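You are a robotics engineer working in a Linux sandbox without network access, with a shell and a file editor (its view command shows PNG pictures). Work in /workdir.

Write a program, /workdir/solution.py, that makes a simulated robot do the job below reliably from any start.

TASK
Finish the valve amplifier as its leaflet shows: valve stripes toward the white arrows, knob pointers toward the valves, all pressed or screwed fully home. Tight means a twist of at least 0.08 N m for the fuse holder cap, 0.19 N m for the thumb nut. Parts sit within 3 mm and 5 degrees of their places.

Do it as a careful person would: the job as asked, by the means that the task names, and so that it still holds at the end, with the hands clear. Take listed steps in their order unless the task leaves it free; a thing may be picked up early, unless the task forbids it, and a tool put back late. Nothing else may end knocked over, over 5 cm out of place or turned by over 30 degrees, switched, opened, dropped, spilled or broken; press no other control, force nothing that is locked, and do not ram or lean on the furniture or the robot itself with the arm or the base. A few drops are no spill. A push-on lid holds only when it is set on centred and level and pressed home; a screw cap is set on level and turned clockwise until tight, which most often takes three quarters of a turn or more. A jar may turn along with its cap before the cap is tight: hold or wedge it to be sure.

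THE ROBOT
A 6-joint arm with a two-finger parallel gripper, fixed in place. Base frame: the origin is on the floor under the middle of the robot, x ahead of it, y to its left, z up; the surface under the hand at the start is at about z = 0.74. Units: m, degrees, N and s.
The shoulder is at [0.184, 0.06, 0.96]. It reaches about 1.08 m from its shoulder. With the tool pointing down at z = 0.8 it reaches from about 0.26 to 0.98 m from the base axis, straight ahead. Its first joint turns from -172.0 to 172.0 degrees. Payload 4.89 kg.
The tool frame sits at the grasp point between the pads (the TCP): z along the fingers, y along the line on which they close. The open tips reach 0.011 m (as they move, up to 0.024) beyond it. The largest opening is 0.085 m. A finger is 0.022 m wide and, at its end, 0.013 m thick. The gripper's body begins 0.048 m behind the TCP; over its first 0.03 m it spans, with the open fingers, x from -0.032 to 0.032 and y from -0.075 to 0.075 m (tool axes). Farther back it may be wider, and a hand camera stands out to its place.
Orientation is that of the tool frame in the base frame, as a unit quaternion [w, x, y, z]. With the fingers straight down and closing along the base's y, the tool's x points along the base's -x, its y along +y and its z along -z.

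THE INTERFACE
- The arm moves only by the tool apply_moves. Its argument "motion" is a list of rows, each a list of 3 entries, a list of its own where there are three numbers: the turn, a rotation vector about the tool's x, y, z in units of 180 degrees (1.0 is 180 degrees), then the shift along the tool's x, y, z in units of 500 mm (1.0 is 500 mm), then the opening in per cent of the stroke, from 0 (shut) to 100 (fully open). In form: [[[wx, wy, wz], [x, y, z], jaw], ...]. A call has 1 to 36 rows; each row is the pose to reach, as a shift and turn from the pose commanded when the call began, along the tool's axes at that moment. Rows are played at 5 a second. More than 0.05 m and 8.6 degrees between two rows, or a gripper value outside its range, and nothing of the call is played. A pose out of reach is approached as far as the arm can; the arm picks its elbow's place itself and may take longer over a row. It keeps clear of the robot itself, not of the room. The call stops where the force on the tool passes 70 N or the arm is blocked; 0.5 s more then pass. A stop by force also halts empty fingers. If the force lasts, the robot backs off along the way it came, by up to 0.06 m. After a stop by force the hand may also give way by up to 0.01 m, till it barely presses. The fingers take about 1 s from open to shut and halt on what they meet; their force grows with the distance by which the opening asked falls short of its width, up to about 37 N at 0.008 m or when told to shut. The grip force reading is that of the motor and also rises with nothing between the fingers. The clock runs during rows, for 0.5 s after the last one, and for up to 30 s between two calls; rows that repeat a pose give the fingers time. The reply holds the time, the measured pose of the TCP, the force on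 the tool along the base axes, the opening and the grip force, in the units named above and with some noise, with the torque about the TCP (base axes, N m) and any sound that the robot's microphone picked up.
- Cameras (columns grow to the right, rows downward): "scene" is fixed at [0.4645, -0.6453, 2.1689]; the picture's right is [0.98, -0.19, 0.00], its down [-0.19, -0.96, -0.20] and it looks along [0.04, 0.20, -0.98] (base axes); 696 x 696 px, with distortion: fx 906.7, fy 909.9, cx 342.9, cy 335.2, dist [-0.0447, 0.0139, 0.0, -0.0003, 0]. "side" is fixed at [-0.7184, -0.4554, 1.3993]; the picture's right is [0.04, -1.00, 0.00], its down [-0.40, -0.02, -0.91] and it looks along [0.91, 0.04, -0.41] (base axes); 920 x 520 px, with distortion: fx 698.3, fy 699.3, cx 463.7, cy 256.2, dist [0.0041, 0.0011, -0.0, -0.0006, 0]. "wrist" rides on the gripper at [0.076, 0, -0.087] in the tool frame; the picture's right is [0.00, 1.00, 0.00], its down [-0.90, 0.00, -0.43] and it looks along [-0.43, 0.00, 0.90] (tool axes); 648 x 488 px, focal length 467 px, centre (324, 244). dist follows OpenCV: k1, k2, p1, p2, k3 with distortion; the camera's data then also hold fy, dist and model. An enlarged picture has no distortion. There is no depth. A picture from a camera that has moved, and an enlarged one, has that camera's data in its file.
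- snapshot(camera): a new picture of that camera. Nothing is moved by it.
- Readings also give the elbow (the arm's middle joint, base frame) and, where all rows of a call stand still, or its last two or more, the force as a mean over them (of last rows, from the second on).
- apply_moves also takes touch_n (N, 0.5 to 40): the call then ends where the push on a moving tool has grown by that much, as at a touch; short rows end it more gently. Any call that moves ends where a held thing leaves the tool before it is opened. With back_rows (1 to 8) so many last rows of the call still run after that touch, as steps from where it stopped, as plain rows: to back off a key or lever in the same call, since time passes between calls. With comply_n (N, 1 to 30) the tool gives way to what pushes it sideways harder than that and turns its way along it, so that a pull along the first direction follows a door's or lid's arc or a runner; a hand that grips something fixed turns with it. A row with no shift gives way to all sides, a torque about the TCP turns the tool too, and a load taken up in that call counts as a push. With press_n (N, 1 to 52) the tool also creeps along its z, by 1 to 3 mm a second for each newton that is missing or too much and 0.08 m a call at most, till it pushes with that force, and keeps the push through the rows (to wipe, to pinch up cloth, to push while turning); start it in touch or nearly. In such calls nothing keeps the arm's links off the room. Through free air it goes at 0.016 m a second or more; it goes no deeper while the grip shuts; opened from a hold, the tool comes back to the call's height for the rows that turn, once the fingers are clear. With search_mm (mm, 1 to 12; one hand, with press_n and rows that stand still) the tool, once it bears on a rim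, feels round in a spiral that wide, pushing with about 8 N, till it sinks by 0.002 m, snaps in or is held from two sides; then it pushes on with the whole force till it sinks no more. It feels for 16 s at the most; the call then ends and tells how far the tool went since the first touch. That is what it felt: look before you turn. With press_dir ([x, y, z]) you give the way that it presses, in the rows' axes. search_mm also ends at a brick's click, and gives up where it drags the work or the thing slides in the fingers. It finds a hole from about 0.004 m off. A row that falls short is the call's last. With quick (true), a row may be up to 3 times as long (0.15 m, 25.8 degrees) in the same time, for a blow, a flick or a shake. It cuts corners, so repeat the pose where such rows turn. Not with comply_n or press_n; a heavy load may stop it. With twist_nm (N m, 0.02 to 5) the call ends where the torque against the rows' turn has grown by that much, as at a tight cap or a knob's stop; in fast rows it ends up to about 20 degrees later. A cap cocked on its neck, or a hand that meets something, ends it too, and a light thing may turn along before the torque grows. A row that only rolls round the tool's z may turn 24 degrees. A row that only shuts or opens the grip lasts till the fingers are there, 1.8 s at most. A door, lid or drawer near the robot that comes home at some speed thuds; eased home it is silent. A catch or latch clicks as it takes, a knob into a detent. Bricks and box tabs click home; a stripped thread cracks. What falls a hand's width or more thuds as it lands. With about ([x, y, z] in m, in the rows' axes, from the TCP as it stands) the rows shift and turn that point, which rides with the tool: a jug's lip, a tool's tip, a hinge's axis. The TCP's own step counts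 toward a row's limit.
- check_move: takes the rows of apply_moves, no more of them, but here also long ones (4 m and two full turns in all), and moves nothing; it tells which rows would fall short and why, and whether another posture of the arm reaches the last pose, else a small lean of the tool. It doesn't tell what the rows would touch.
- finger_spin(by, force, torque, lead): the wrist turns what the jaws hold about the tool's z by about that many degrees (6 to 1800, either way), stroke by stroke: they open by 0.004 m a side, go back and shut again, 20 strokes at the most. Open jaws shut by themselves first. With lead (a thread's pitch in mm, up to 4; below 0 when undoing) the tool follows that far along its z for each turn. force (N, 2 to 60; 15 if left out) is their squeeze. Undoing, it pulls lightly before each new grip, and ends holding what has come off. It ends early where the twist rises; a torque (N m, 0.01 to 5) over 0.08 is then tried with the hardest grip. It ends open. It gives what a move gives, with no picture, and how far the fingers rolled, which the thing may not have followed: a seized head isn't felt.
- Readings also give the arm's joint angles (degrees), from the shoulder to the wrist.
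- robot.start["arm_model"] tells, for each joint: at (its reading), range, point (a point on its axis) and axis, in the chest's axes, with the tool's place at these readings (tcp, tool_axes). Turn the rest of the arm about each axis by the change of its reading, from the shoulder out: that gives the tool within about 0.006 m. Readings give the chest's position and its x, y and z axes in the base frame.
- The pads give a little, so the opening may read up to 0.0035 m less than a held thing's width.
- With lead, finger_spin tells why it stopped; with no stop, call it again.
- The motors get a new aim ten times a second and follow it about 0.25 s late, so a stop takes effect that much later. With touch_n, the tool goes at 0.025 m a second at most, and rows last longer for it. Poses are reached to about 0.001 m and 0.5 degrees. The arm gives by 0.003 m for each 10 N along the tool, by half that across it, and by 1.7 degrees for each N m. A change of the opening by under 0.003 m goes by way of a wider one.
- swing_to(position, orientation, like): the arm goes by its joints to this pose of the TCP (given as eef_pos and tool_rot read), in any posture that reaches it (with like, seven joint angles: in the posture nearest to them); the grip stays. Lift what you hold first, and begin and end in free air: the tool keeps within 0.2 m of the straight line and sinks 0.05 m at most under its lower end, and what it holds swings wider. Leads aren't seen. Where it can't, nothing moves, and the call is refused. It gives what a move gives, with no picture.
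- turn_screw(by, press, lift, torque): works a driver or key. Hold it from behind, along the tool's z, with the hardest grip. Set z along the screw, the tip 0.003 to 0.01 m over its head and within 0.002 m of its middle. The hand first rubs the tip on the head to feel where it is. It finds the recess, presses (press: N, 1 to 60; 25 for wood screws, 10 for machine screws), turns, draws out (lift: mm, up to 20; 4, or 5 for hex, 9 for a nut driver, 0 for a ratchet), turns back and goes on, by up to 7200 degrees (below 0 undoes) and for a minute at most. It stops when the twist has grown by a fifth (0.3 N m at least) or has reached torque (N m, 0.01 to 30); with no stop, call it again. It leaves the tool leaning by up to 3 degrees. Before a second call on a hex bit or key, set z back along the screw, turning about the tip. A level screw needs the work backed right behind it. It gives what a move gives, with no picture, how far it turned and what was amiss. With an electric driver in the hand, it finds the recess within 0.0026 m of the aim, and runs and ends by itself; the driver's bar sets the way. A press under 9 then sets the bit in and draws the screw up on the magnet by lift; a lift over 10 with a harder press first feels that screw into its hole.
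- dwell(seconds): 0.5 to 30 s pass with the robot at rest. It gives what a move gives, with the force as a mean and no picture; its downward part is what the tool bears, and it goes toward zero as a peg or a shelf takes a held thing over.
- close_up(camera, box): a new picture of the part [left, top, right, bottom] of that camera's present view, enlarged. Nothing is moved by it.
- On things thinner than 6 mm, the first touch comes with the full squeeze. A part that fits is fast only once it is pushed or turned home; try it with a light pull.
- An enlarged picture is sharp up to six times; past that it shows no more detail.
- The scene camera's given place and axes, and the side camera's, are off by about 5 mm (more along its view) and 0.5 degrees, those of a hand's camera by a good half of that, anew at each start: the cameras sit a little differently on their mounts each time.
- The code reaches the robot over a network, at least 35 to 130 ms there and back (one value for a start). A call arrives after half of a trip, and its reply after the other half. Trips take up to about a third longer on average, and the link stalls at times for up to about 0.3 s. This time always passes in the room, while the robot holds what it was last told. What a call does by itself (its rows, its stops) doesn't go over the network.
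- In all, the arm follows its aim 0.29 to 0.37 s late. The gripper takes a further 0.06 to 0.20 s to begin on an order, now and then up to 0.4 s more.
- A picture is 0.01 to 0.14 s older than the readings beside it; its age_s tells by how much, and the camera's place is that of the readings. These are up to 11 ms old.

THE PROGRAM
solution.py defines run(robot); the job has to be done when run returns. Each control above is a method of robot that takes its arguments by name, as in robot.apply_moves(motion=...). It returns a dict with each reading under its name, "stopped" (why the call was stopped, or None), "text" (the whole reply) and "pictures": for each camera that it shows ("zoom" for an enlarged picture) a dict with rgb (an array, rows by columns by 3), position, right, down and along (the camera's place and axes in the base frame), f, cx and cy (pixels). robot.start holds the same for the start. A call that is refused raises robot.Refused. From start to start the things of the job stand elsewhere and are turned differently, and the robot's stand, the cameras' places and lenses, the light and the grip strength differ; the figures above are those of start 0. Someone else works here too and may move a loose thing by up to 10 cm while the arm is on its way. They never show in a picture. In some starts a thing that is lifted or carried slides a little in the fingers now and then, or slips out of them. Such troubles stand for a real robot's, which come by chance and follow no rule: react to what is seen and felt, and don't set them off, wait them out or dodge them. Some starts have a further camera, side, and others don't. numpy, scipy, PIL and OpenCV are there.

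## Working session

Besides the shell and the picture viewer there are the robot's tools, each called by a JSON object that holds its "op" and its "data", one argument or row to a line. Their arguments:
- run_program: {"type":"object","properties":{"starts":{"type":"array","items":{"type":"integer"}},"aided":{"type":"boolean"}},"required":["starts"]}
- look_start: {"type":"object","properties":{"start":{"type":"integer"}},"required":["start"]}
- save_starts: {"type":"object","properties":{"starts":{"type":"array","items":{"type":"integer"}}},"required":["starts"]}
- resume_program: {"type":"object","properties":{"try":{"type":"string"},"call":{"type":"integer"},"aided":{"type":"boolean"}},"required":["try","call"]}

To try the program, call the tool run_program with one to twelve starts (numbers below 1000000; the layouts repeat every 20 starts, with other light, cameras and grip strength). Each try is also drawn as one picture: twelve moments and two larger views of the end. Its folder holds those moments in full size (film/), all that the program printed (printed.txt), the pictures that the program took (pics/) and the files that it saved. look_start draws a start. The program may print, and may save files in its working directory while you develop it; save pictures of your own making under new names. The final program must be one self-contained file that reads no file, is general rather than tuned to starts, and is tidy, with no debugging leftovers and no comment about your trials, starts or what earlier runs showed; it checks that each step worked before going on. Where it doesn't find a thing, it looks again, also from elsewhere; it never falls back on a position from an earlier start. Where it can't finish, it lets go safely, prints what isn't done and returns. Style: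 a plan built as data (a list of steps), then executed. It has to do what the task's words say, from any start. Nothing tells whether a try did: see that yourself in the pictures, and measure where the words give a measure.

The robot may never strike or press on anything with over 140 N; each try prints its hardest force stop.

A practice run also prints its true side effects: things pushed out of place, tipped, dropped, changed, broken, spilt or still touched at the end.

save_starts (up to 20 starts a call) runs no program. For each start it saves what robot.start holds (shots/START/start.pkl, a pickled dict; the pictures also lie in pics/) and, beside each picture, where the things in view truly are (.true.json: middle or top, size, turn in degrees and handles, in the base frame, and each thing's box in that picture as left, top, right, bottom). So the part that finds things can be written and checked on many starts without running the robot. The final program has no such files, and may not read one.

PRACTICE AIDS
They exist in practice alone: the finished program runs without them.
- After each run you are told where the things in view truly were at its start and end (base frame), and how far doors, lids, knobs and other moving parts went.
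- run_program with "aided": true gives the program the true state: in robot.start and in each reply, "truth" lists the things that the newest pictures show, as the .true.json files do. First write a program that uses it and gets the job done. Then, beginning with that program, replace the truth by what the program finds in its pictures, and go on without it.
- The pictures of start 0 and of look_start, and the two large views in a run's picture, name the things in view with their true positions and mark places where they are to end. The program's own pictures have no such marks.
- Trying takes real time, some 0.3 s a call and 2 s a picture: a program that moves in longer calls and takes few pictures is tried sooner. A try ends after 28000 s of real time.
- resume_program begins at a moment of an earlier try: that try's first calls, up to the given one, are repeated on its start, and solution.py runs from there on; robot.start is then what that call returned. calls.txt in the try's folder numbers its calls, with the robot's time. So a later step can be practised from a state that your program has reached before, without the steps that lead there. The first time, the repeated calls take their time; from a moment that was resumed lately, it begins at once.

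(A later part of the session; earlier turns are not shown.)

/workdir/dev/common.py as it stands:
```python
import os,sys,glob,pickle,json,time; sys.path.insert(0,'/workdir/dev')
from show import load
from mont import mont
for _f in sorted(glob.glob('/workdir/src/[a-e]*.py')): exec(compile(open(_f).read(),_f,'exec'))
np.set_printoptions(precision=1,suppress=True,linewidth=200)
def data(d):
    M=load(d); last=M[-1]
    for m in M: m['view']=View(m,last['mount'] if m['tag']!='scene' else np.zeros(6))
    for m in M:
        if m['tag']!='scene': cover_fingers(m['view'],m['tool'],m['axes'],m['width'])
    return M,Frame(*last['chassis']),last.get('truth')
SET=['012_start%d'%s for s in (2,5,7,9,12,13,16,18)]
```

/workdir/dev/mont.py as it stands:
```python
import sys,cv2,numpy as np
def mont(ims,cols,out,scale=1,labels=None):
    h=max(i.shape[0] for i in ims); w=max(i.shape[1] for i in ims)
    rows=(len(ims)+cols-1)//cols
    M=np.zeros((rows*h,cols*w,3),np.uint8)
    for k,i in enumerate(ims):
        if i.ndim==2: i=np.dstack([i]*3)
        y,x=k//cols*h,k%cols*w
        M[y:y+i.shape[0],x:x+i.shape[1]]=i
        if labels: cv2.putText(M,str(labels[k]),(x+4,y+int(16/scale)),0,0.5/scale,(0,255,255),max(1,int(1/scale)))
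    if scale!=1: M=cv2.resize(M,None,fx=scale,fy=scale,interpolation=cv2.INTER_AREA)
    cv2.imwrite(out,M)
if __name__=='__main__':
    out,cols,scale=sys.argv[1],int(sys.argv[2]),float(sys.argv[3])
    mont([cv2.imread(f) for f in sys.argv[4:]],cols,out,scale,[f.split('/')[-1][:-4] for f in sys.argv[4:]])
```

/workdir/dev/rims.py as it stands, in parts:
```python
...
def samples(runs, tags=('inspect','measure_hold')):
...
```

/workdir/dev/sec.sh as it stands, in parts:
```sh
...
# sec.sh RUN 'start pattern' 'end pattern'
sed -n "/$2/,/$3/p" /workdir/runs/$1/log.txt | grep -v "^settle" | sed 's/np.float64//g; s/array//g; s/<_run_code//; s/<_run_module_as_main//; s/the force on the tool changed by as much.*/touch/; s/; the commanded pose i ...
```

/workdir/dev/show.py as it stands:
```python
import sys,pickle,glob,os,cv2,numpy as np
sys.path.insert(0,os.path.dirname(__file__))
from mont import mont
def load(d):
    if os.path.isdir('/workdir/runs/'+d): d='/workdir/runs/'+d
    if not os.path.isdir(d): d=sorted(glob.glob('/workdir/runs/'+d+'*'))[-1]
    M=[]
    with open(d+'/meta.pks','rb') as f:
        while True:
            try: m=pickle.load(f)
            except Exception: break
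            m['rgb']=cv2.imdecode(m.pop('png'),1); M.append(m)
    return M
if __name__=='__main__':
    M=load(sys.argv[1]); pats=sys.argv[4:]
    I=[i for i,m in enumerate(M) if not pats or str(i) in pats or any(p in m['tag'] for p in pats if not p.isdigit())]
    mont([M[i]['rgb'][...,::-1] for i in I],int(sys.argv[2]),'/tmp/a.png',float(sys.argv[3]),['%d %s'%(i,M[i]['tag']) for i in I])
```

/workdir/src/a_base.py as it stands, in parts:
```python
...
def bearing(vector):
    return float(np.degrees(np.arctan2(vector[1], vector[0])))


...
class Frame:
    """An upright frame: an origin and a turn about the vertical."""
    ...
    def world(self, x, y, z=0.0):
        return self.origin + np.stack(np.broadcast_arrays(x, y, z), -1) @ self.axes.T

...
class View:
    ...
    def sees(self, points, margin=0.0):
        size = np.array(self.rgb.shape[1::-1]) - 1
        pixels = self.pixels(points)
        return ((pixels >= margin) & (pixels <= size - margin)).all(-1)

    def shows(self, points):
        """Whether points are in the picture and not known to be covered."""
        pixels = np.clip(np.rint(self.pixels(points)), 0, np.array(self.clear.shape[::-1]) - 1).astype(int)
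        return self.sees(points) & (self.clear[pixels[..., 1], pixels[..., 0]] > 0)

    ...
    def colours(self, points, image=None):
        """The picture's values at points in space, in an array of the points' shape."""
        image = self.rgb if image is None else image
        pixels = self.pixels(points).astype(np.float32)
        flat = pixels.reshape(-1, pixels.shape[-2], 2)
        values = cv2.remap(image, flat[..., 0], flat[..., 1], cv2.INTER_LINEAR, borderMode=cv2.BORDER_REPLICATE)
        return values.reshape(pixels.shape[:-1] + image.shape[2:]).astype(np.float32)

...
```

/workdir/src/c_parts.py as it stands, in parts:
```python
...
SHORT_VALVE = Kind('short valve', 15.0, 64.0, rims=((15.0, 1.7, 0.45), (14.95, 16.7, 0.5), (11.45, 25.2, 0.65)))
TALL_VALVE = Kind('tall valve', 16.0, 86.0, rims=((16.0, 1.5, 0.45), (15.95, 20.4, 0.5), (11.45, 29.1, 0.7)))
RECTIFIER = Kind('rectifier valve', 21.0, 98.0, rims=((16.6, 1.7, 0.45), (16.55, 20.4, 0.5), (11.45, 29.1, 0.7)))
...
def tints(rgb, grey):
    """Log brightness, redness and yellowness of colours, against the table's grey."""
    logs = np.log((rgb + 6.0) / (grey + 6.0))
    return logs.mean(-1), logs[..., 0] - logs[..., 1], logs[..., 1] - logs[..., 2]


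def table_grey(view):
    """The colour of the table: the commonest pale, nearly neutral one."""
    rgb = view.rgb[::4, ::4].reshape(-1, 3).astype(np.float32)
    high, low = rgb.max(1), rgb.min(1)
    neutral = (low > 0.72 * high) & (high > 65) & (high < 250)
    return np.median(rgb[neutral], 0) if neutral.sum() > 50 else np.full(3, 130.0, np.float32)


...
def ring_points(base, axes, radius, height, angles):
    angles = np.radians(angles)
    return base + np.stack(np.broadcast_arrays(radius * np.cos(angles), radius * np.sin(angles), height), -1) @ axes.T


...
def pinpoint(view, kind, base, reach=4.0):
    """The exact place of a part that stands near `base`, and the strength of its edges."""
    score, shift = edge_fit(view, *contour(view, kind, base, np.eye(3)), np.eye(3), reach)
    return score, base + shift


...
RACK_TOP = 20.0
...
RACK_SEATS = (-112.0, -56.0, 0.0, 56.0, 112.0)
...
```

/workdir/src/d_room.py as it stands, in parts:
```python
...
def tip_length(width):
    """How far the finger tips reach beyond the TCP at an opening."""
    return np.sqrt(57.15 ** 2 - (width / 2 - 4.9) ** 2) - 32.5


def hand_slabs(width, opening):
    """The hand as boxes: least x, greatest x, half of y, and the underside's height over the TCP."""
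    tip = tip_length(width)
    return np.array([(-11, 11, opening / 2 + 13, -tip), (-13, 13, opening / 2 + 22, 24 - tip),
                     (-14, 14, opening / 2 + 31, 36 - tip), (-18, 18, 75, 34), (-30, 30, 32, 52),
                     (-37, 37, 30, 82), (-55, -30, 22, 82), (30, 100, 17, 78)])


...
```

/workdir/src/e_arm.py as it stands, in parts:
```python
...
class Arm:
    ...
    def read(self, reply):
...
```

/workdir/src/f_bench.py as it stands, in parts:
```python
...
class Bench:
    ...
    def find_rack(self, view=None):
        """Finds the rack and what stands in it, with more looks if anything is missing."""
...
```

```bash
cd /workdir && cat > dev/t_kind.py <<'EOF'
exec(open('/workdir/dev/common.py').read())
for run in sys.argv[1:]:
    run=os.path.basename(run)
    M,ch,truth=data(run)
    I=[i for i,m in enumerate(M[:20]) if m['tag'].startswith('see<find_rack')][:2]
    sc,rack=find_rack(M[I[0]-1]['view'],Frame(ch.world(-270,40),ch.yaw+90))
    views=[M[i]['view'] for i in I]; out=[]
    for seat in RACK_SEATS:
        base=rack.world(seat,0,RACK_TOP); samples=[]
        for view in views:
            facing = bearing(view.place - base) + np.arange(-50, 51, 10)
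            points = np.stack([ring_points(base, np.eye(3), 15.0, z, facing) for z in (5, 9, 13)])
            if view.shows(points).all(): samples.append([np.median(value) for value in tints(view.colours(points), table_grey(view))])
        e=[np.mean([pinpoint(v,k,base,2.5)[0] for v in views]) for k in (SHORT_VALVE,TALL_VALVE,RECTIFIER)]
        out.append('%3d %3d %3d/%2d %2d %2d'%(*(100*np.mean(samples,0)),*(100*np.array(e))))
    print(run[-7:],' | '.join(out))
EOF
python3 dev/t_kind.py runs/017_* runs/015_*; f() { grep -v "^settle" runs/$1/log.txt | sed 's/np.float64//g; s/array//g; s/<carry_out//; s/the force on the tool changed by as much.*/touch/; s/; the commanded pose is now the measured one//' ; }; f 017_start25 | sed -n '/== valve guard/,/== thumb nut/p' | cut -c1-170;  f 017_start25 | grep -B12 -A12 '!! the tall valve is not' | cut -c1-170; f 017_start37 | awk '/== black knob 0/{n++} n==2' | head -16 | cut -c1-170
```

```text
_start0 -159  81   4/53 43 41 | -209   3  -3/50 55 50 | -155  84   3/57 40 40 | -58  14  24/41 51 53 | -170   0  -5/52 60 58
start23 -121  71  -1/58 41 40 | -164  -1  -7/55 62 58 | -132  87   3/59 44 42 | -46  13  26/38 48 50 | -163   0  -5/51 59 57
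start25 -136  78   0/53 40 37 | -189   0  -8/52 57 52 | -136  68   1/53 37 36 | -47  12  22/35 45 47 | -111   1  -4/43 52 50
start27 -197  72  -6/53 42 40 | -240   4  -9/53 53 47 | -202  70  -5/58 44 41 | -104  11  27/44 53 55 | -215  -2  -7/55 63 60
start31 -120  82   2/60 43 41 | -182   2  -5/57 63 59 | -147  93   6/62 45 41 | -47  13  28/40 51 53 | -171   2  -3/54 62 60
start32 -124  80   1/56 41 39 | -177   2  -4/54 59 54 | -143  86   3/57 41 38 | -47  13  25/39 49 51 | -162   1  -4/52 59 57
start34 -133  75   1/57 42 40 | -186   5  -5/55 61 56 | -138  71   2/61 44 41 | -49  17  26/41 52 54 | -152   5  -1/48 62 59
start35 -148  82   0/60 44 41 | -211   1  -4/55 59 55 | -167  93   4/60 45 41 | -64  15  24/41 54 55 | -168   0  -5/54 64 62
start37 -138  77   0/57 41 39 | -190   0  -8/55 60 54 | -145  81   0/58 43 40 | -55  13  20/39 50 52 | -160   0  -6/51 59 57
start39 -142  75   3/58 46 43 | -208   0  -4/55 59 56 | -158  91   5/62 44 41 | -65  14  28/42 54 55 | -170   2  -2/53 63 61
_start0 -157  83   5/52 42 40 | -204   4  -2/50 55 51 | -154  84   3/56 40 40 | -57  14  24/42 52 54 | -169   0  -4/52 60 58
_start1 -118  81   1/60 46 44 | -184   3  -9/58 64 60 | -147  87   2/64 46 42 | -52  16  26/42 54 56 | -170   3  -6/51 64 64
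start10 -160  78  -2/55 44 42 | -220   1 -11/53 57 51 | -158  79  -2/58 43 41 | -62  13  19/42 52 54 | -164   1  -7/52 60 57
_start2 -127  79   2/60 43 41 | -188   1  -4/56 62 57 | -158  88   4/62 45 42 | -54  14  24/41 50 52 | -160   1  -3/54 63 61
_start4 -155  78   1/59 44 42 | -205   2  -2/56 62 56 | -167  83   1/62 45 42 | -67  12  24/41 53 55 | -176   1  -3/54 64 61
_start6 -147  77  -2/61 46 42 | -202   0  -6/58 62 61 | -165  89   0/64 48 44 | -59  13  24/44 57 59 | -163   0  -7/54 65 64
_start8 -144  77   0/61 44 41 | -204  -1  -5/57 63 60 | -165  87   2/63 46 43 | -57  12  23/43 54 56 | -169   0  -4/55 65 63
_start9 -130  76   1/57 43 41 | -186   2  -6/55 62 57 | -143  83   3/61 44 41 | -53  14  25/40 52 54 | -169   4  -1/50 62 60
  * == valve guard 0
  # picture 118 check_chassis<lay_on
  * panel 0.61 [-0.4 -0.2  0. ]
travel<go<face t 981.8 [-319.9   79.1  295.4] h 78.4 F [ 0.4 -0.7  0.4] Tz 0.04 w 33.8 0.1 
  # picture 119 see<take_guard<lay_on
travel<go<take_guard t 988.6 [-390.    94.4   62.6] h -11.5 F [ 0.2  0.3 -0.7] Tz -0.02 w 66.6 0.0 
  # picture 120 take_guard<lay_on
  * guard 0.65
feel<close_on<take_guard t 993.5 [-389.6   95.7   22.3] h -11.5 F [ 0.7 -0.6  0.7] Tz 0.02 w 66.6 0.0 
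set_jaw<close_on<take_guard t 997.5 [-390.1   94.6   22.6] h -11.5 F [0.1 0.3 0.7] Tz 0.01 w 53.9 42.8 
move<take_guard<lay_on t 999.4 [-390.1   94.6   53.2] h -11.5 F [ 0.8 -0.1 -2.1] Tz 0.0 w 53.9 42.6 
travel<go<set_on t 1004.5 [ -1.    0.5 239.1] h -89.5 F [ 0.4  0.  -1.3] Tz -0.02 w 53.9 42.0 
  # picture 121 measure_guard<follow_slide<set_on<lay_on
  * hold guard 0.55 [  0.6  -0.1 -22.6] -0.22
  * room [25.] -89.78
move<set_on<lay_on t 1008.3 [ -1.1   0.  219. ] h -89.5 F [-0.2  0.  -1.3] Tz 0.03 w 53.9 42.3 
feel<lower<set_on t 1014.1 [ -0.9   0.2 197.8] h -89.6 F [ 0.9  0.4 -0.7] Tz -0.01 w 53.9 42.2 ["stopped in row 26: touch
  * lowered valve guard 0.20 
set_jaw<let_go<leave t 1015.3 [ -0.9   0.2 197.8] h -89.6 F [-0.3  0.3 -0.7] Tz 0.01 w 66.5 0.0 
move<let_go<leave t 1018.2 [ -0.8  -0.1 221. ] h -89.6 F [-0.1 -0.1 -0.1] Tz 0.05 w 66.5 0.1 
travel<go<face t 1022.7 [  0.4  -9.2 396. ] h 0.1 F [-0.4  0.4 -0.3] Tz -0.02 w 66.5 0.1 
  # picture 122 see<lay_on
  * guard on 0.62 [-0.4  0.1  0. ] 0.12
  * == thumb nut 0
feel<push_on t 247.4 [ -0.2  -0.2 145.8] h -35.5 F [ 0.1 -0.4  0.2] Tz 0.05 w 31.2 42.3 ['heard: snap', "stopped in row 20: touch
  * pushed tall valve [ 0.2 -0.2 -1.2] heard: snap 
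move<push_on t 248.2 [ -0.2  -0.2 145.8] h -35.5 F [ 0.3 -0.7  0.1] Tz 0.0 w 31.2 43.2 
set_jaw<let_go<leave t 249.7 [ -0.7  -1.3 145.5] h -35.5 F [-0.5  1.1 -0.7] Tz -0.04 w 43.7 0.0 
move<let_go<leave t 253.2 [ -0.4  -1.5 196.7] h -35.5 F [-0.3 -0.4  0.2] Tz -0.01 w 43.7 0.0 
travel<go<face t 255.8 [  -0.4 -103.1  260.7] h -0.4 F [ 0.  -0.7  0. ] Tz -0.01 w 43.7 0.0 
  # picture 37 look_at<examine<push_on
  * gap tall valve 0.69 [-0.  -0.1 -1. ] 0.94 -0.23 | truth [0.5 0.4] top 0.3 yaw -127.0 tilt 0
  * == tall valve 0
travel<go<take t 259.5 [-257.1  192.4  164.7] h 37.1 F [-0.6  0.4  0.1] Tz -0.03 w 43.7 0.0 
  # picture 38 look_at<inspect<take<push_on
  * inspect tall valve 0.33 [3.8 3.3 0. ] | truth [0.9 1.3] top -0.2 yaw -122.0 tilt 0
  * !! the tall valve is not where it was seen
  * == tall valve 1
set_jaw<clear_hand<recover t 260.7 [-257.1  192.4  164.8] h 37.1 F [ 0.  -0.5 -0.1] Tz 0.01 w 52.2 0.1 
move<clear_hand<recover t 263.6 [-257.4  192.5  194.8] h 37.1 F [-0.2  0.6  0.4] Tz 0.0 w 52.2 0.0 
travel<go<face t 267.2 [  0.3  -6.8 364.6] h 0.4 F [0.3 0.8 0.4] Tz -0.01 w 52.2 0.1 
  # picture 39 see<see_from<follow_chassis<find_again
  * panel 0.63 [ 0.  -0.3  0. ]
travel<go<face t 270.7 [-236.3   39.2  354. ] h 80.3 F [-0.9  0.  -0.3] Tz -0.01 w 52.2 0.1 
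  # picture 40 see<see_from<find_rack<find_again
  * rack 0.78
travel<go<face t 274.1 [-215.1  -24.9  247. ] h 35.4 F [ 0.5 -0.2  0.7] Tz -0.03 w 52.2 0.1 
  # picture 41 see<find_rack<find_again<recover
travel<go<face t 277.7 [-350.   -13.7  247.4] h -44.7 F [-0.2  0.3  0.3] Tz 0.02 w 52.2 0.0 
  * == black knob 0
travel<go<take t 490.0 [236.7 -30.7 243. ] h -70.2 F [-0.1  0.  -0.4] Tz 0.02 w 36.6 0.0 
  # picture 70 look_at<inspect<take<push_on
  * inspect black knob 0.61 [0.8 0.5 0. ] | truth [-0.7 -1.1] top 0.1 yaw -139.0 tilt 0
  * mark 1.24 311.01 None
  * way 3.47 9.66
travel<go<grasp t 495.5 [234.  -31.5  54.8] h 9.4 F [-0.1 -0.8 -0.6] Tz -0.01 w 36.6 0.0 
  # picture 71 look_at<inspect<grasp<take
  * inspect black knob 0.66 [-0.  -0.5  0. ] | truth [-0.6 -0.6] top 0.1 yaw -139.0 tilt 0
  * mark 1.01 311.10 311.01
feel<close_on<grasp t 502.5 [234.8 -29.4  49. ] h 9.8 F [-0.2 -0.4  0.9] Tz 0.02 w 36.2 0.0 ["stopped in row 4: touch
feel<close_on<grasp t 503.7 [235.  -29.6  48.5] h 9.8 F [-1.2 -1.9 -0.4] Tz -0.01 w 35.6 0.0 ["stopped in row 3: touch
feel<close_on<grasp t 504.8 [234.8 -29.6  48.5] h 9.9 F [-3.5 -2.1  2. ] Tz 0.08 w 35.6 0.1 ["stopped in row 3: touch
  * !! the fingers met something beside the black knob
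  * == black knob 1
set_jaw<clear_hand<recover t 505.9 [233.6 -30.2  48.3] h 9.6 F [-0.7 -0.3 -1.3] Tz -0.01 w 44.1 0.0 
```

```bash
cd /workdir && f() { grep -v "^settle" runs/$1/log.txt | sed 's/np.float64//g; s/array//g; s/<carry_out//; s/the force on the tool changed by as much.*/touch/; s/; the commanded pose is now the measured one//' ; }; f 017_start25 | sed -n '/== thumb nut/,/!! the thumb/p' | head -95 | grep -v "^set_jaw<regrip\|^move<regrip" | cut -c1-170; python3 - <<'EOF'
import sys; sys.path.insert(0,'dev')
from show import load
from mont import mont
A=load('017_start37'); B=load('017_start25')
L=[A[70],A[71],A[75]]+[B[i] for i in (122,127,128,129,133,134,135)]
mont([m['rgb'][...,::-1] for m in L],4,'/tmp/a.png',0.7,[m['tag'] for m in L])
EOF
```

```text
  * == thumb nut 0
travel<go<take t 1026.3 [254.7 153.  245.2] h 0.1 F [ 0.5  0.  -0.2] Tz 0.0 w 37.6 0.1 
  # picture 123 look_at<inspect<take<screw_on
  * inspect thumb nut 0.61 [-1.7  1.9  0. ]
  * way 32.49 0.00
travel<go<grasp t 1030.0 [253.6 150.8  50. ] h 0.1 F [0.3 1.  0. ] Tz -0.04 w 37.6 0.0 
  # picture 124 look_at<inspect<grasp<take
  * inspect thumb nut 0.66 [0.3 0.1 0. ]
feel<close_on<grasp t 1034.0 [253.4 150.9  27.9] h 0.1 F [-0.9 -0.3 -0.6] Tz 0.01 w 37.6 0.1 
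set_jaw<close_on<grasp t 1038.2 [253.2 151.1  27. ] h 0.1 F [0.9 0.  0. ] Tz -0.01 w 26.2 42.5 
  # picture 125 look_at<measure_hold<grasp<take
  * hold thumb nut 0.66 [  0.6  -0.  -27. ] [ 0. -0.  0.]
move<grasp<take t 1039.8 [253.  151.2  47.2] h 0.1 F [-0.9  0.  -0.6] Tz 0.01 w 26.2 43.2 
  * stroke 162.50 327.50
travel<go<set_on t 1046.7 [-149.    -0.1  251. ] h 162.4 F [ 0.4 -0.3 -0.1] Tz 0.02 w 26.2 42.7 
  # picture 126 check_chassis<set_on<screw_on
  * panel 0.15 [ 2.1 -0.1  0. ]
travel<go<face t 1052.9 [  0.9  -9.5 363.7] h -0.1 F [ 0.2  0.3 -1.1] Tz 0.01 w 26.2 43.2 
  # picture 127 see<see_from<check_chassis<set_on
  * panel 0.62 [-0.1 -0.4  0. ]
travel<go<set_on t 1059.6 [-148.6    0.3  254.8] h 162.3 F [ 0.2  0.5 -0.9] Tz -0.01 w 26.2 43.5 
  # picture 128 look_at<measure_hold<follow_slide<set_on
  * hold thumb nut 0.73 [  0.6  -0.  -27. ] [0.  0.  0.1]
  * room [52.5] 160.00
move<set_on<screw_on t 1063.4 [-148.8    0.3  234.8] h 160.1 F [-0.4 -0.2 -0.9] Tz 0.01 w 26.2 42.9 
feel<lower<set_on t 1067.7 [-149.8    0.8  228.6] h 160.1 F [1.3 0.8 0.1] Tz -0.01 w 26.2 43.0 ["stopped in row 10: touch
feel<lower<set_on t 1069.7 [-149.6    0.2  223.6] h 160.1 F [ 0.2 -0.3 -0.6] Tz -0.01 w 26.2 42.6 ["stopped in row 7: touch
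  * lowered thumb nut 1.21 
turn<screw_on t 1077.6 [-150.9    0.2  222.7] h -127.7 F [ 1.5  1.9 -2.6] Tz 0.03 w 26.2 42.9 
turn<screw_on t 1079.3 [-150.5    0.4  222.6] h -167.8 F [ 0.9  3.3 -1.9] Tz 0.0 w 26.2 43.0 
turn<screw_on t 1100.9 [-150.7   -0.   220.9] h -125.4 F [0.9 5.1 0. ] Tz 0.02 w 26.3 42.6 
turn<screw_on t 1102.6 [-150.6    0.1  220.8] h -165.1 F [0.2 0.1 0.4] Tz 0.01 w 26.3 42.5 
turn<screw_on t 1124.2 [-151.2    0.4  220.2] h -125.4 F [0.7 4.6 0.7] Tz 0.03 w 25.3 43.0 
turn<screw_on t 1126.1 [-150.8    0.7  220.1] h -165.2 F [3.1 0.9 0. ] Tz 0.01 w 25.3 42.9 
turn<screw_on t 1146.7 [-150.1   -0.3  219.1] h -125.1 F [-0.6  0.5  0.1] Tz 0.01 w 25.1 43.0 
turn<screw_on t 1148.3 [-150.1   -0.3  219. ] h -164.9 F [-0.2 -0.8 -0.3] Tz 0.03 w 25.1 42.5 
turn<screw_on t 1168.4 [-150.6   -0.   218.5] h -125.3 F [3.2 2.1 0.4] Tz 0.0 w 25.0 42.5 
turn<screw_on t 1170.1 [-150.4    0.1  218.4] h -165.2 F [0.1 4.3 0.7] Tz 0.03 w 25.0 42.7 
turn<screw_on t 1191.1 [-150.5   -0.1  217.9] h -125.1 F [1.1 4.2 0.6] Tz 0.02 w 24.7 42.1 
turn<screw_on t 1193.0 [-150.3   -0.1  217.8] h -165.0 F [0.4 1.2 0.5] Tz -0.01 w 24.7 43.1 
turn<screw_on t 1213.1 [-150.5    0.   216.8] h -125.1 F [3.4 2.2 0.2] Tz 0.02 w 25.1 42.5 
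turn<screw_on t 1214.8 [-150.4   -0.   216.7] h -165.1 F [ 2.7  1.2 -0.9] Tz 0.02 w 25.1 42.6 
turn<screw_on t 1231.7 [-150.4   -0.4  216.5] h 24.5 F [ 0.6  0.4 -0.8] Tz -0.12 w 24.8 42.5 ['stopped in row 18: the torque grew by the amount asked']
turn<tighten<screw_on t 1239.2 [-150.2    0.6  216.4] h 161.0 F [ 3.8  2.5 -0.5] Tz 0.1 w 25.4 42.7 
turn<tighten<screw_on t 1240.1 [-150.2    0.6  216.4] h 159.2 F [ 0.4 -0.8 -0.6] Tz 0.09 w 25.4 42.7 
turn<tighten<screw_on t 1241.0 [-150.2    0.6  216.4] h 157.3 F [3.7 1.1 0.2] Tz 0.14 w 25.4 43.1 
turn<tighten<screw_on t 1241.8 [-150.2    0.5  216.4] h 155.4 F [ 3.4  2.  -0.5] Tz 0.13 w 25.4 42.2 
turn<tighten<screw_on t 1242.7 [-150.2    0.5  216.4] h 153.4 F [ 0.4 -0.7 -0.1] Tz 0.24 w 25.4 42.4 
turn<tighten<screw_on t 1243.6 [-150.1    0.6  216.4] h 151.4 F [ 0.4 -0.6 -0.2] Tz 0.24 w 25.4 42.9 
turn<tighten<screw_on t 1244.5 [-150.2    0.5  216.4] h 149.5 F [ 2.3 -3.3  0. ] Tz 0.26 w 25.4 42.5 
  * tighten [10  9 14 13 24 24 26]
  * seated thumb nut 2431.10 
set_jaw<let_go<leave t 1245.9 [-150.3    0.2  216.3] h 149.0 F [-1.   0.1  0.2] Tz 0.02 w 38.0 0.1 
move<let_go<leave t 1248.8 [-150.    -0.1  240. ] h 149.0 F [0.2 0.1 0.1] Tz -0.02 w 38.0 0.0 
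  # picture 129 look_at<examine<screw_on
  * gap thumb nut 0.64 [0.5 0.2 0.2] 0.00 None
  * == thumb nut 0
travel<go<take t 1255.9 [249.5  24.4 244.1] h -54.7 F [-0.1  0.  -0.5] Tz 0.01 w 38.0 0.0 
  # picture 130 look_at<inspect<take<screw_on
  * inspect thumb nut 0.63 [-1.2  0.4  0. ]
  * way 12.65 -55.00
travel<go<grasp t 1259.5 [250.4  23.7  49.9] h -54.7 F [0.5 0.2 0.5] Tz -0.03 w 38.0 0.1 
  # picture 131 look_at<inspect<grasp<take
  * inspect thumb nut 0.66 [-0.   0.5  0. ]
```

View /tmp/a.png

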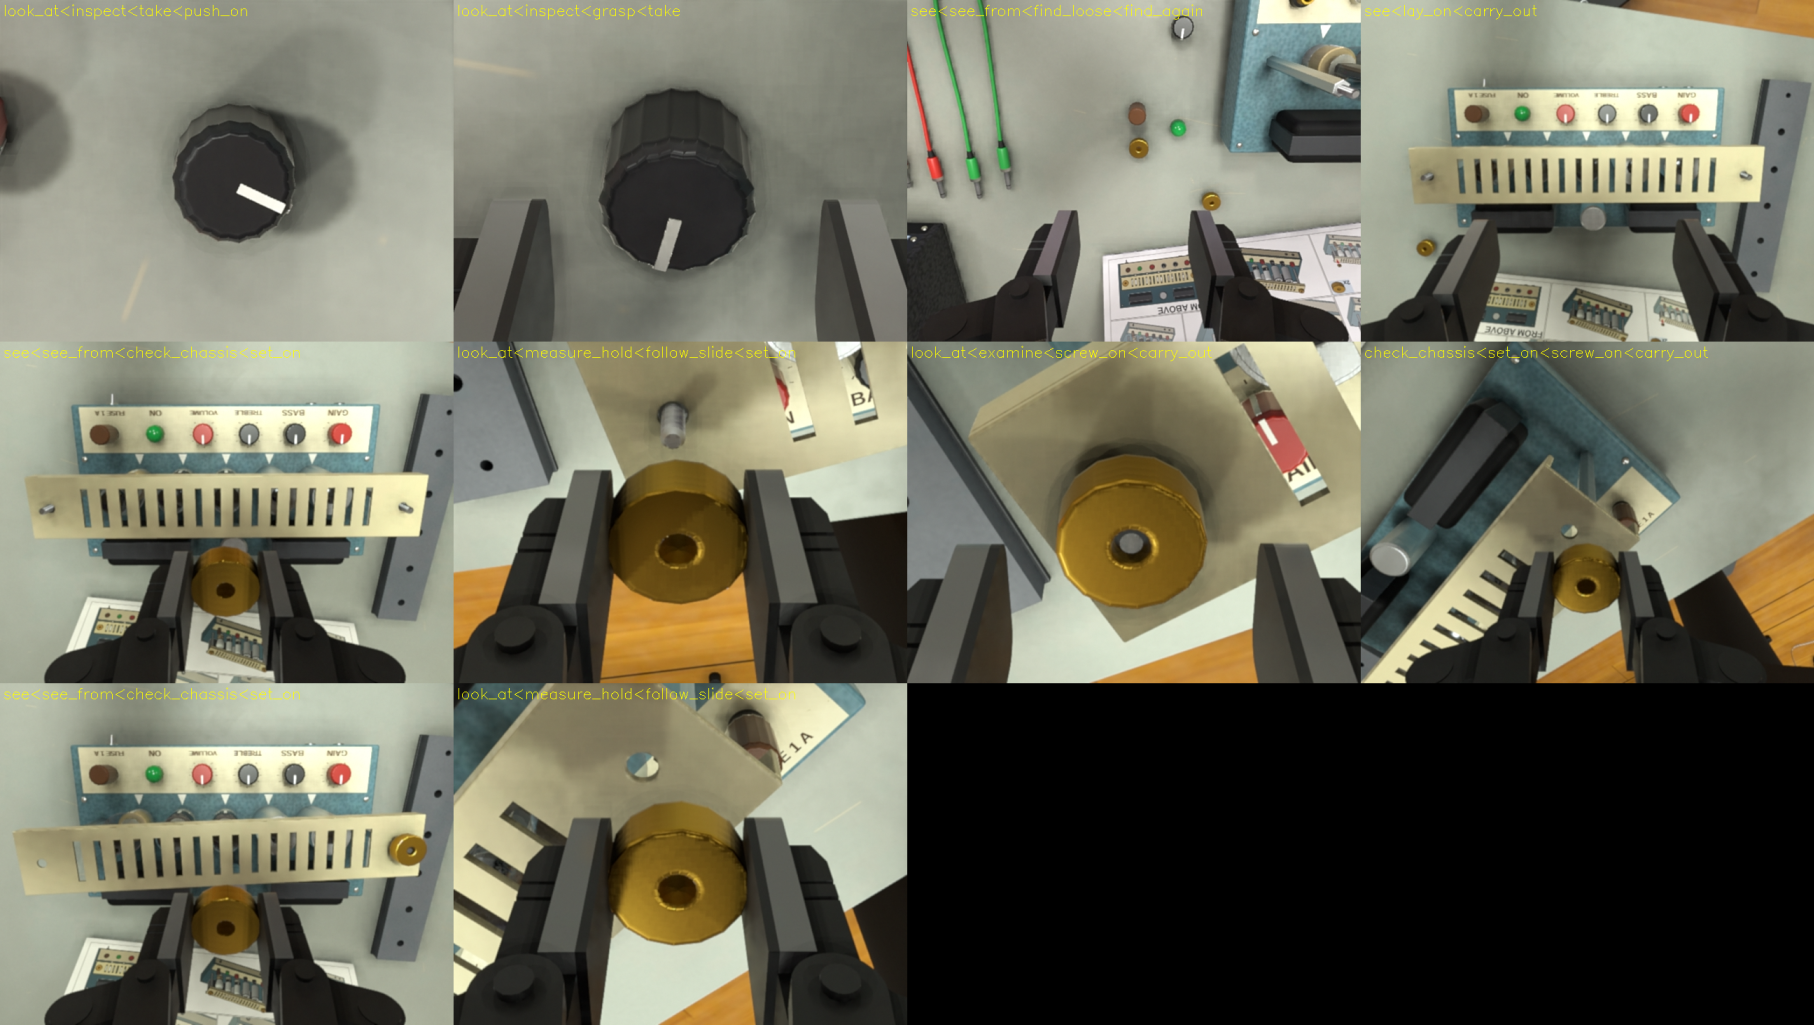

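```bash
cd /workdir && python3 - <<'EOF'
import sys; sys.path.insert(0,'dev')
from show import load
B=load('017_start25')
for i in range(121,137):
    print(i,B[i]['clock'],[(t['centre'],t['yaw'],t['tilt'],t['foot_top_z']) for t in B[i]['truth'] if 'guard' in t['name']])
EOF
sed -n '/== thumb nut/,/seated thumb/p' runs/017_start25/log.txt | sed -n '28,125p' | awk '/^(set_jaw|move|settle|turn)/' | sed 's/<screw_on//; s/<carry_out//; s/<regrip//' | cut -c1-110 | head -90; grep -h "seated\|tighten \[" runs/017_*/log.txt | cut -c1-150
```

```text
121 1004.5 [([0.483, -0.399, 0.964], -126.0, 0, [0.956, 0.972])]
122 1022.7 [([0.483, -0.399, 0.922], -127.0, 0, [0.915, 0.929])]
123 1026.3 [([0.483, -0.399, 0.922], -127.0, 0, [0.915, 0.929])]
124 1030.0 [([0.483, -0.399, 0.922], -127.0, 0, [0.915, 0.929])]
125 1038.2 [([0.483, -0.399, 0.922], -127.0, 0, [0.915, 0.929])]
126 1046.7 [([0.483, -0.399, 0.922], -127.0, 0, [0.915, 0.929])]
127 1052.9 [([0.483, -0.399, 0.922], -127.0, 0, [0.915, 0.929])]
128 1059.6 [([0.483, -0.399, 0.922], -127.0, 0, [0.915, 0.929])]
129 1248.8 [([0.483, -0.399, 0.922], -127.0, 0, [0.915, 0.93])]
130 1255.9 [([0.483, -0.399, 0.922], -127.0, 0, [0.915, 0.93])]
131 1259.5 [([0.483, -0.399, 0.922], -127.0, 0, [0.915, 0.93])]
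132 1270.8 [([0.483, -0.399, 0.922], -127.0, 0, [0.915, 0.93])]
133 1279.8 [([0.487, -0.402, 0.93], -125.0, 3, [0.914, 0.946])]
134 1285.2 [([0.487, -0.402, 0.93], -125.0, 3, [0.914, 0.946])]
135 1291.0 [([0.487, -0.402, 0.93], -125.0, 3, [0.914, 0.946])]
136 1361.5 [([0.487, -0.402, 0.93], -125.0, 3, [0.914, 0.946])]
move<set_on t 1063.4 [-148.8    0.3  234.8] h 160.1 F [-0.4 -0.2 -0.9] Tz 0.01 w 26.2 42.9 
settle<set_on t 1064.3 [-150.2   -0.2  234.6] h 160.1 F [-0.8  0.5 -0.4] Tz 0.04 w 26.2 42.8 
settle<set_on t 1065.2 [-149.6    0.7  234.2] h 160.1 F [ 0.  -0.2 -0.7] Tz 0.01 w 26.2 42.8 
turn t 1077.6 [-150.9    0.2  222.7] h -127.7 F [ 1.5  1.9 -2.6] Tz 0.03 w 26.2 42.9 
turn t 1079.3 [-150.5    0.4  222.6] h -167.8 F [ 0.9  3.3 -1.9] Tz 0.0 w 26.2 43.0 
set_jaw t 1080.7 [-149.3    0.8  223.2] h -167.8 F [ 0.2  0.  -0.6] Tz 0.01 w 33.4 0.0 
move t 1088.6 [-149.7    0.   222.4] h 115.2 F [0.7 0.1 0.7] Tz 0.05 w 33.4 0.0 
move t 1090.5 [-149.5    0.4  222.5] h 162.4 F [ 1.   0.8 -0.5] Tz -0.02 w 33.4 0.0 
settle t 1091.3 [-149.5    0.   221.5] h 162.3 F [-0.1 -0.2 -0.7] Tz 0.03 w 33.4 0.1 
set_jaw t 1093.0 [-150.1    0.2  221.7] h 162.3 F [1.8 1.  0.1] Tz 0.0 w 26.3 43.2 
turn t 1100.9 [-150.7   -0.   220.9] h -125.4 F [0.9 5.1 0. ] Tz 0.02 w 26.3 42.6 
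turn t 1102.6 [-150.6    0.1  220.8] h -165.1 F [0.2 0.1 0.4] Tz 0.01 w 26.3 42.5 
set_jaw t 1103.8 [-150.6    0.1  220.8] h -165.1 F [-0.3  0.3 -0.8] Tz 0.01 w 33.6 0.1 
move t 1111.7 [-150.2    0.3  220.5] h 122.5 F [ 0.1 -1.1 -0.6] Tz 0.0 w 33.6 0.1 
move t 1113.4 [-150.5   -0.3  220.9] h 162.3 F [-1.1  0.   0.1] Tz 0.04 w 33.6 0.0 
settle t 1114.2 [-150.5   -0.3  220.9] h 162.2 F [-1.  -0.6  0. ] Tz 0.02 w 33.6 0.1 
settle t 1115.1 [-149.9    0.7  221. ] h 162.2 F [0.2 0.5 0.3] Tz -0.01 w 33.6 0.1 
set_jaw t 1116.4 [-150.2    0.8  221.1] h 162.7 F [0.9 1.4 1.1] Tz -0.02 w 25.3 42.5 
turn t 1124.2 [-151.2    0.4  220.2] h -125.4 F [0.7 4.6 0.7] Tz 0.03 w 25.3 43.0 
turn t 1126.1 [-150.8    0.7  220.1] h -165.2 F [3.1 0.9 0. ] Tz 0.01 w 25.3 42.9 
set_jaw t 1127.1 [-149.7   -0.1  220.1] h -165.2 F [-0.5 -0.6 -0.2] Tz 0.04 w 33.7 0.1 
move t 1135.0 [-149.6    1.   219.6] h 122.5 F [-0.1 -0.3  0.1] Tz -0.01 w 33.7 0.1 
move t 1136.7 [-149.6    1.   219.6] h 162.6 F [ 0.2 -0.1 -0.4] Tz -0.01 w 33.7 0.1 
settle t 1137.5 [-149.8   -0.1  220.7] h 162.5 F [0.8 0.4 0. ] Tz 0.0 w 33.7 0.0 
set_jaw t 1138.8 [-150.1   -0.   220.1] h 162.5 F [1.4 0.3 0.3] Tz 0.0 w 25.1 42.4 
turn t 1146.7 [-150.1   -0.3  219.1] h -125.1 F [-0.6  0.5  0.1] Tz 0.01 w 25.1 43.0 
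turn t 1148.3 [-150.1   -0.3  219. ] h -164.9 F [-0.2 -0.8 -0.3] Tz 0.03 w 25.1 42.5 
set_jaw t 1149.6 [-150.1   -0.3  219. ] h -164.8 F [-0.5  0.7  0.2] Tz -0.03 w 34.0 0.0 
move t 1157.5 [-149.8    0.1  219.1] h 122.7 F [-0.7  0.5  0.4] Tz 0.0 w 34.0 0.0 
move t 1159.2 [-149.7   -0.2  219.3] h 162.5 F [-0.6  0.2  0.1] Tz 0.0 w 34.0 0.0 
set_jaw t 1160.5 [-150.2    0.   219.4] h 162.5 F [ 0.9 -1.   0. ] Tz -0.01 w 25.0 42.5 
turn t 1168.4 [-150.6   -0.   218.5] h -125.3 F [3.2 2.1 0.4] Tz 0.0 w 25.0 42.5 
turn t 1170.1 [-150.4    0.1  218.4] h -165.2 F [0.1 4.3 0.7] Tz 0.03 w 25.0 42.7 
set_jaw t 1172.2 [-150.4    0.1  218.4] h -165.4 F [0.2 0.2 0.4] Tz 0.0 w 33.5 0.0 
move t 1180.0 [-150.    -0.1  218.5] h 122.5 F [-0.8 -0.5  0.6] Tz 0.0 w 33.8 0.0 
move t 1181.7 [-149.9   -0.   218.4] h 162.5 F [ 0.3 -0.5  0.7] Tz -0.02 w 33.8 0.1 
set_jaw t 1183.2 [-150.4   -0.   218.6] h 162.4 F [1.7 1.5 1.7] Tz -0.04 w 25.2 42.5 
turn t 1191.1 [-150.5   -0.1  217.9] h -125.1 F [1.1 4.2 0.6] Tz 0.02 w 24.7 42.1 
turn t 1193.0 [-150.3   -0.1  217.8] h -165.0 F [0.4 1.2 0.5] Tz -0.01 w 24.7 43.1 
set_jaw t 1194.1 [-149.6   -0.5  217.7] h -165.0 F [-0.1  0.4 -0.4] Tz -0.01 w 34.1 0.0 
move t 1202.0 [-149.7   -0.4  217.5] h 122.7 F [ 0.  -0.2 -0.4] Tz -0.04 w 34.1 0.2 
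move t 1203.7 [-149.8   -0.3  217.4] h 162.4 F [-0.4  0.3  0.6] Tz 0.01 w 34.1 0.1 
set_jaw t 1205.1 [-150.5   -0.2  217.5] h 162.3 F [1.7 2.  0.1] Tz -0.01 w 25.3 43.1 
turn t 1213.1 [-150.5    0.   216.8] h -125.1 F [3.4 2.2 0.2] Tz 0.02 w 25.1 42.5 
turn t 1214.8 [-150.4   -0.   216.7] h -165.1 F [ 2.7  1.2 -0.9] Tz 0.02 w 25.1 42.6 
set_jaw t 1216.2 [-149.3   -0.7  216.7] h -165.1 F [ 0.9  0.1 -0.9] Tz 0.03 w 34.2 0.1 
move t 1224.1 [-150.1    0.1  216.8] h 122.3 F [-0.4  0.8  0.7] Tz -0.04 w 34.2 0.1 
move t 1225.8 [-150.1    0.1  216.7] h 162.6 F [ 0.2 -0.5 -1.1] Tz 0.01 w 34.2 0.0 
set_jaw t 1227.2 [-150.4    0.2  216.9] h 162.5 F [1.8 0.6 0.4] Tz -0.03 w 25.2 42.9 
turn t 1231.7 [-150.4   -0.4  216.5] h 24.5 F [ 0.6  0.4 -0.8] Tz -0.12 w 24.8 42.5 ['stopped in row 18: the t
set_jaw t 1232.8 [-150.4   -0.4  216.5] h 25.1 F [-0.1  0.  -0.2] Tz -0.02 w 33.9 0.0 
move t 1237.0 [-150.     0.4  216.4] h 162.8 F [-0.1 -0.5  0. ] Tz 0.01 w 33.9 0.1 
set_jaw t 1238.3 [-150.3    0.6  216.4] h 162.8 F [1.3 1.1 0.1] Tz 0.07 w 25.4 43.3 
turn<tighten t 1239.2 [-150.2    0.6  216.4] h 161.0 F [ 3.8  2.5 -0.5] Tz 0.1 w 25.4 42.7 
turn<tighten t 1240.1 [-150.2    0.6  216.4] h 159.2 F [ 0.4 -0.8 -0.6] Tz 0.09 w 25.4 42.7 
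turn<tighten t 1241.0 [-150.2    0.6  216.4] h 157.3 F [3.7 1.1 0.2] Tz 0.14 w 25.4 43.1 
turn<tighten t 1241.8 [-150.2    0.5  216.4] h 155.4 F [ 3.4  2.  -0.5] Tz 0.13 w 25.4 42.2 
turn<tighten t 1242.7 [-150.2    0.5  216.4] h 153.4 F [ 0.4 -0.7 -0.1] Tz 0.24 w 25.4 42.4 
turn<tighten t 1243.6 [-150.1    0.6  216.4] h 151.4 F [ 0.4 -0.6 -0.2] Tz 0.24 w 25.4 42.9 
turn<tighten t 1244.5 [-150.2    0.5  216.4] h 149.5 F [ 2.3 -3.3  0. ] Tz 0.26 w 25.4 42.5 
settle<close_on<grasp t 1260.5 [250.9  22.   50.2] h -54.7 F [-1.   0.2 -0.1] Tz 0.02 w 38.0 0.1 
settle<close_on<grasp t 1261.4 [250.4  20.8  49.9] h -55.1 F [-0.5 -0.7 -0.7] Tz 0.02 w 38.0 0.2 
settle<close_on<grasp t 1264.3 [250.1  19.6  27. ] h -55.1 F [0.3 0.1 0.5] Tz 0.02 w 38.0 0.0 
settle<close_on<grasp t 1265.2 [250.   21.3  27. ] h -55.1 F [ 0.4  0.2 -0.2] Tz -0.02 w 38.0 0.1 
settle<close_on<grasp t 1266.1 [250.   21.3  27. ] h -55.1 F [ 0.4 -0.3 -1. ] Tz -0.01 w 38.0 0.1 
settle<close_on<grasp t 1266.9 [249.4  20.3  26.9] h -55.1 F [ 0.   0.1 -0.9] Tz -0.01 w 38.0 0.1 
settle<close_on<grasp t 1267.8 [250.5  19.6  27. ] h -55.1 F [-0.1  0.5 -0.2] Tz -0.01 w 38.0 0.0 
settle<close_on<grasp t 1268.7 [249.9  21.3  27. ] h -55.1 F [ 0.   0.1 -0.6] Tz -0.02 w 38.0 0.2 
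set_jaw<close_on<grasp t 1270.8 [249.9  21.3  28.1] h -55.1 F [ 0.8 -0.6  0.5] Tz 0.01 w 26.1 42.9 
move<grasp<take t 1272.5 [249.8  20.8  47.6] h -55.1 F [ 0.4  0.4 -0.7] Tz 0.0 w 26.1 42.5 
  * tighten [13  6 11 15 14 15 16]
  * seated fuse holder cap 1071.60 
  * tighten [14 15  9 17 14 15 13 11  4 10  8  8 -3  0 13 22 21 20 26]
  * seated thumb nut 2177.30 
  * tighten [ 8  7  5  5 11 18 19 28]
  * seated thumb nut 2190.20 
  * tighten [12 18]
  * seated fuse holder cap 1068.20 
  * tighten [10  9 14 13 24 24 26]
  * seated thumb nut 2431.10 
  * tighten [10  9 17]
  * seated fuse holder cap 1073.30 
  * tighten [ 9 11 11  9 14 26]
  * seated thumb nut 2181.80 
  * tighten [-4  3  9 12 13 16 20 21 21 24 27]
  * seated thumb nut 2170.80 
  * tighten [ 9 12 12 14 11 13 19]
  * seated fuse holder cap 1069.00 
  * tighten [12  4  5  3 -4  4  9 11 16 21 14 22 23 26]
  * seated thumb nut 2178.30 
  * tighten [10 13 11 18 18 20 23 20 26]
  * seated thumb nut 2166.90 
  * tighten [10 10 13 11 14 10 11 18]
  * seated fuse holder cap 1069.30 
  * tighten [ 8 13  8  7  8  3  2 -3  8 17 18 17 19 22 27]
  * seated thumb nut 2197.10 
  * tighten [ 8 12  8 14 20 13 27]
  * seated thumb nut 2155.50 
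  * tighten [15 15 13 15 16]
  * seated fuse holder cap 1067.50 
  * tighten [11 21 18 13 14  9  1 16 18 24 25 28]
  * seated thumb nut 2170.20 
  * tighten [ 7  0 11 12 11 15 17 20 26]
  * seated thumb nut 2167.30 
  * tighten [14 17]
  * seated fuse holder cap 1072.30 
  * tighten [ 3 11 10  7 16 15 16 25 21 30]
  * seated thumb nut 2183.90 
  * tighten [ 7  3 -3 11 17 22 21 27]
  * seated thumb nut 2171.50 
```

```bash
cd /workdir && cat > dev/t_hand.py <<'EOF'
exec(open('/workdir/dev/common.py').read())
M,ch,truth=data('017_start37')
out=[]
I=[i for i,m in enumerate(M) if m['tag'].startswith('see') ]
ws={}
for i in I: ws.setdefault(round(M[i]['width']/8),i)
print({k:(i,M[i]['width']) for k,i in ws.items()})
for i in list(ws.values())[:3]:
    m=M[i]; v=m['view']; w=m['width']; tip=tip_length(w)
    y,z=np.meshgrid(np.arange(-10,100,0.2),np.arange(-90,30,0.2))
    P=m['tool']+np.stack([np.full_like(y,13.0),y,z],-1)@m['axes'].T
    im=np.clip(v.colours(P)*1.6,0,255).astype(np.uint8); im[~v.sees(P)]=255; im=im[...,::-1].copy()
    for lo,hi,half,under in hand_slabs(w,w)[:4]:
        cv2.rectangle(im,(0,0),(int((half+10)/0.2),int((-under+90)/0.2)),(0,255,0),1)
    for k in range(0,100,10): cv2.putText(im,str(k),(int((k+10)/0.2),590),0,0.4,(0,0,255))
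    out.append(im)
mont(out,3,'/tmp/a.png',1.0,['%.0f'%M[i]['width'] for i in ws.values()])
EOF
python3 dev/t_hand.py; ls runs/017_start37/film
```

```text
{11: (0, 85.2), 6: (72, 44.1), 5: (78, 43.7)}
00_0s.png
01_28s.png
02_56s.png
03_99s.png
04_133s.png
05_170s.png
06_219s.png
07_278s.png
08_348s.png
09_460s.png
10_569s.png
11_682s.png
```

View /tmp/a.png

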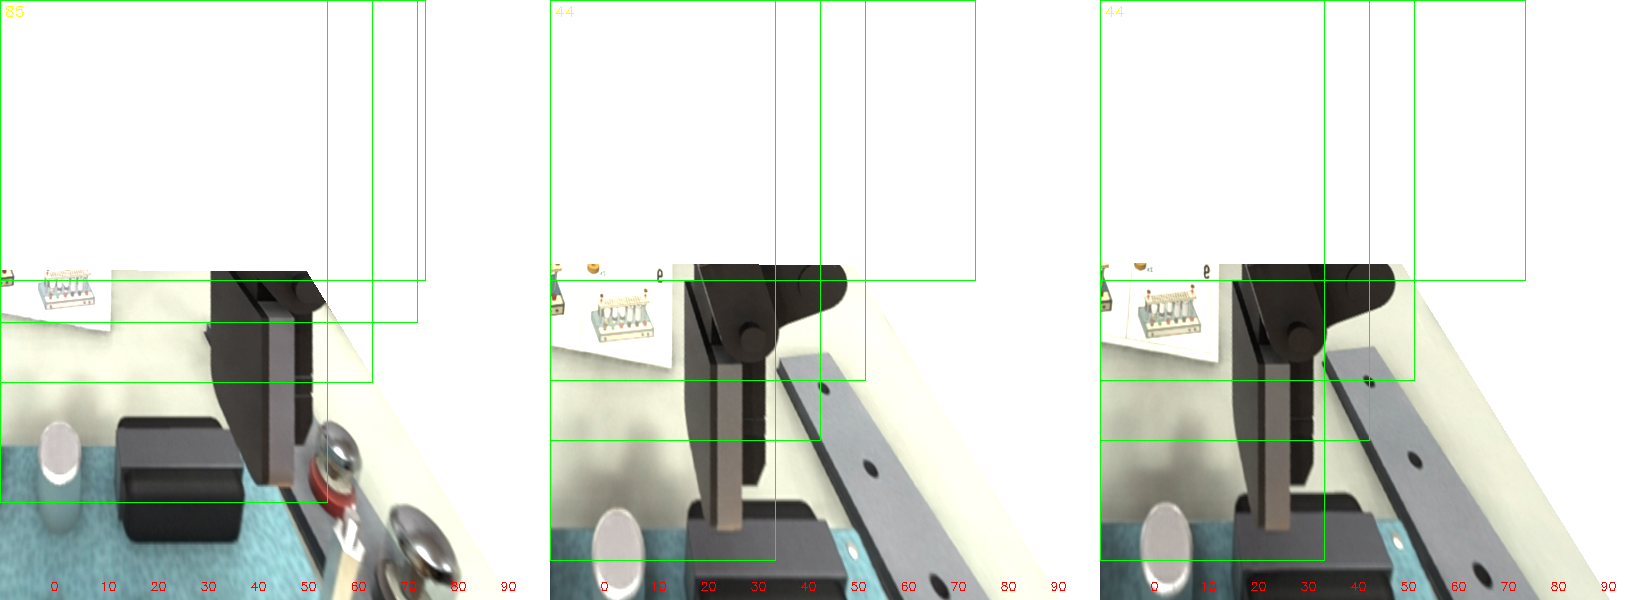

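```bash
cd /workdir && python3 - <<'EOF'
import sys,cv2; sys.path.insert(0,'dev')
from show import load
from mont import mont
A=load('017_start37')
f=cv2.imread('runs/017_start37/film/11_682s.png'); print(f.shape)
mont([A[73]['rgb'][...,::-1],A[74]['rgb'][...,::-1],f],3,'/tmp/a.png',1.0,['73','74','end'])
EOF
grep -A4 "way " runs/017_start37/log.txt | grep "way" | tail -6; grep "^feel<close_on" runs/017_start37/log.txt | tail -14 | cut -c1-130
```

```text
(400, 640, 3)
  * way 3.47 9.66
  * way 3.66 9.64
  * way 3.48 9.76
  * way 3.85 9.67
  * way 3.43 9.50
  * way 3.70 9.43
feel<close_on<grasp t 502.5 [234.8 -29.4  49. ] h 9.8 F [-0.2 -0.4  0.9] Tz 0.02 w 36.2 0.0 ["stopped in row 4: the force on the t
feel<close_on<grasp t 503.7 [235.  -29.6  48.5] h 9.8 F [-1.2 -1.9 -0.4] Tz -0.01 w 35.6 0.0 ["stopped in row 3: the force on the 
feel<close_on<grasp t 504.8 [234.8 -29.6  48.5] h 9.9 F [-3.5 -2.1  2. ] Tz 0.08 w 35.6 0.1 ["stopped in row 3: the force on the t
feel<close_on<grasp t 537.7 [234.8 -29.6  48.7] h 9.6 F [ 0.  -0.3 -0.5] Tz 0.0 w 36.1 0.0 ["stopped in row 4: the force on the to
feel<close_on<grasp t 538.8 [235.  -29.3  48.3] h 9.6 F [-0.6 -1.2  0.5] Tz 0.0 w 36.1 0.1 ["stopped in row 3: the force on the to
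feel<close_on<grasp t 570.8 [234.2 -29.3  49.5] h 9.5 F [ 0.6 -0.3  0.3] Tz -0.02 w 36.2 0.1 ["stopped in row 4: the force on the 
feel<close_on<grasp t 572.0 [234.5 -29.4  49. ] h 9.9 F [ 0.3 -0.1  0.4] Tz 0.0 w 35.8 0.1 ["stopped in row 3: the force on the to
feel<close_on<grasp t 606.6 [235.  -30.3  48.5] h 9.7 F [-0.3 -1.3 -0.2] Tz -0.04 w 35.4 0.2 ["stopped in row 5: the force on the 
feel<close_on<grasp t 607.7 [235.1 -30.1  48.3] h 9.7 F [-0.2 -1.8  1. ] Tz -0.05 w 35.4 0.0 ["stopped in row 3: the force on the 
feel<close_on<grasp t 641.3 [233.4 -30.   50.3] h 9.6 F [-0.7  0.4  0.3] Tz 0.01 w 36.6 0.1 ["stopped in row 3: the force on the t
feel<close_on<grasp t 642.5 [233.7 -29.4  49.3] h 9.7 F [-0.5 -0.3  0.5] Tz -0.01 w 36.7 0.0 ["stopped in row 3: the force on the 
feel<close_on<grasp t 643.7 [235.3 -28.7  48.9] h 9.6 F [-2.1 -0.5 -0.3] Tz 0.02 w 36.3 0.2 ["stopped in row 3: the force on the t
feel<close_on<grasp t 676.6 [234.3 -29.2  49.4] h 9.2 F [-0.6 -0.2  1.1] Tz -0.03 w 36.5 0.1 ["stopped in row 4: the force on the 
feel<close_on<grasp t 677.8 [234.7 -29.1  49. ] h 9.2 F [-0.4 -0.6  1.7] Tz 0.01 w 36.5 0.1 ["stopped in row 3: the force on the t
```

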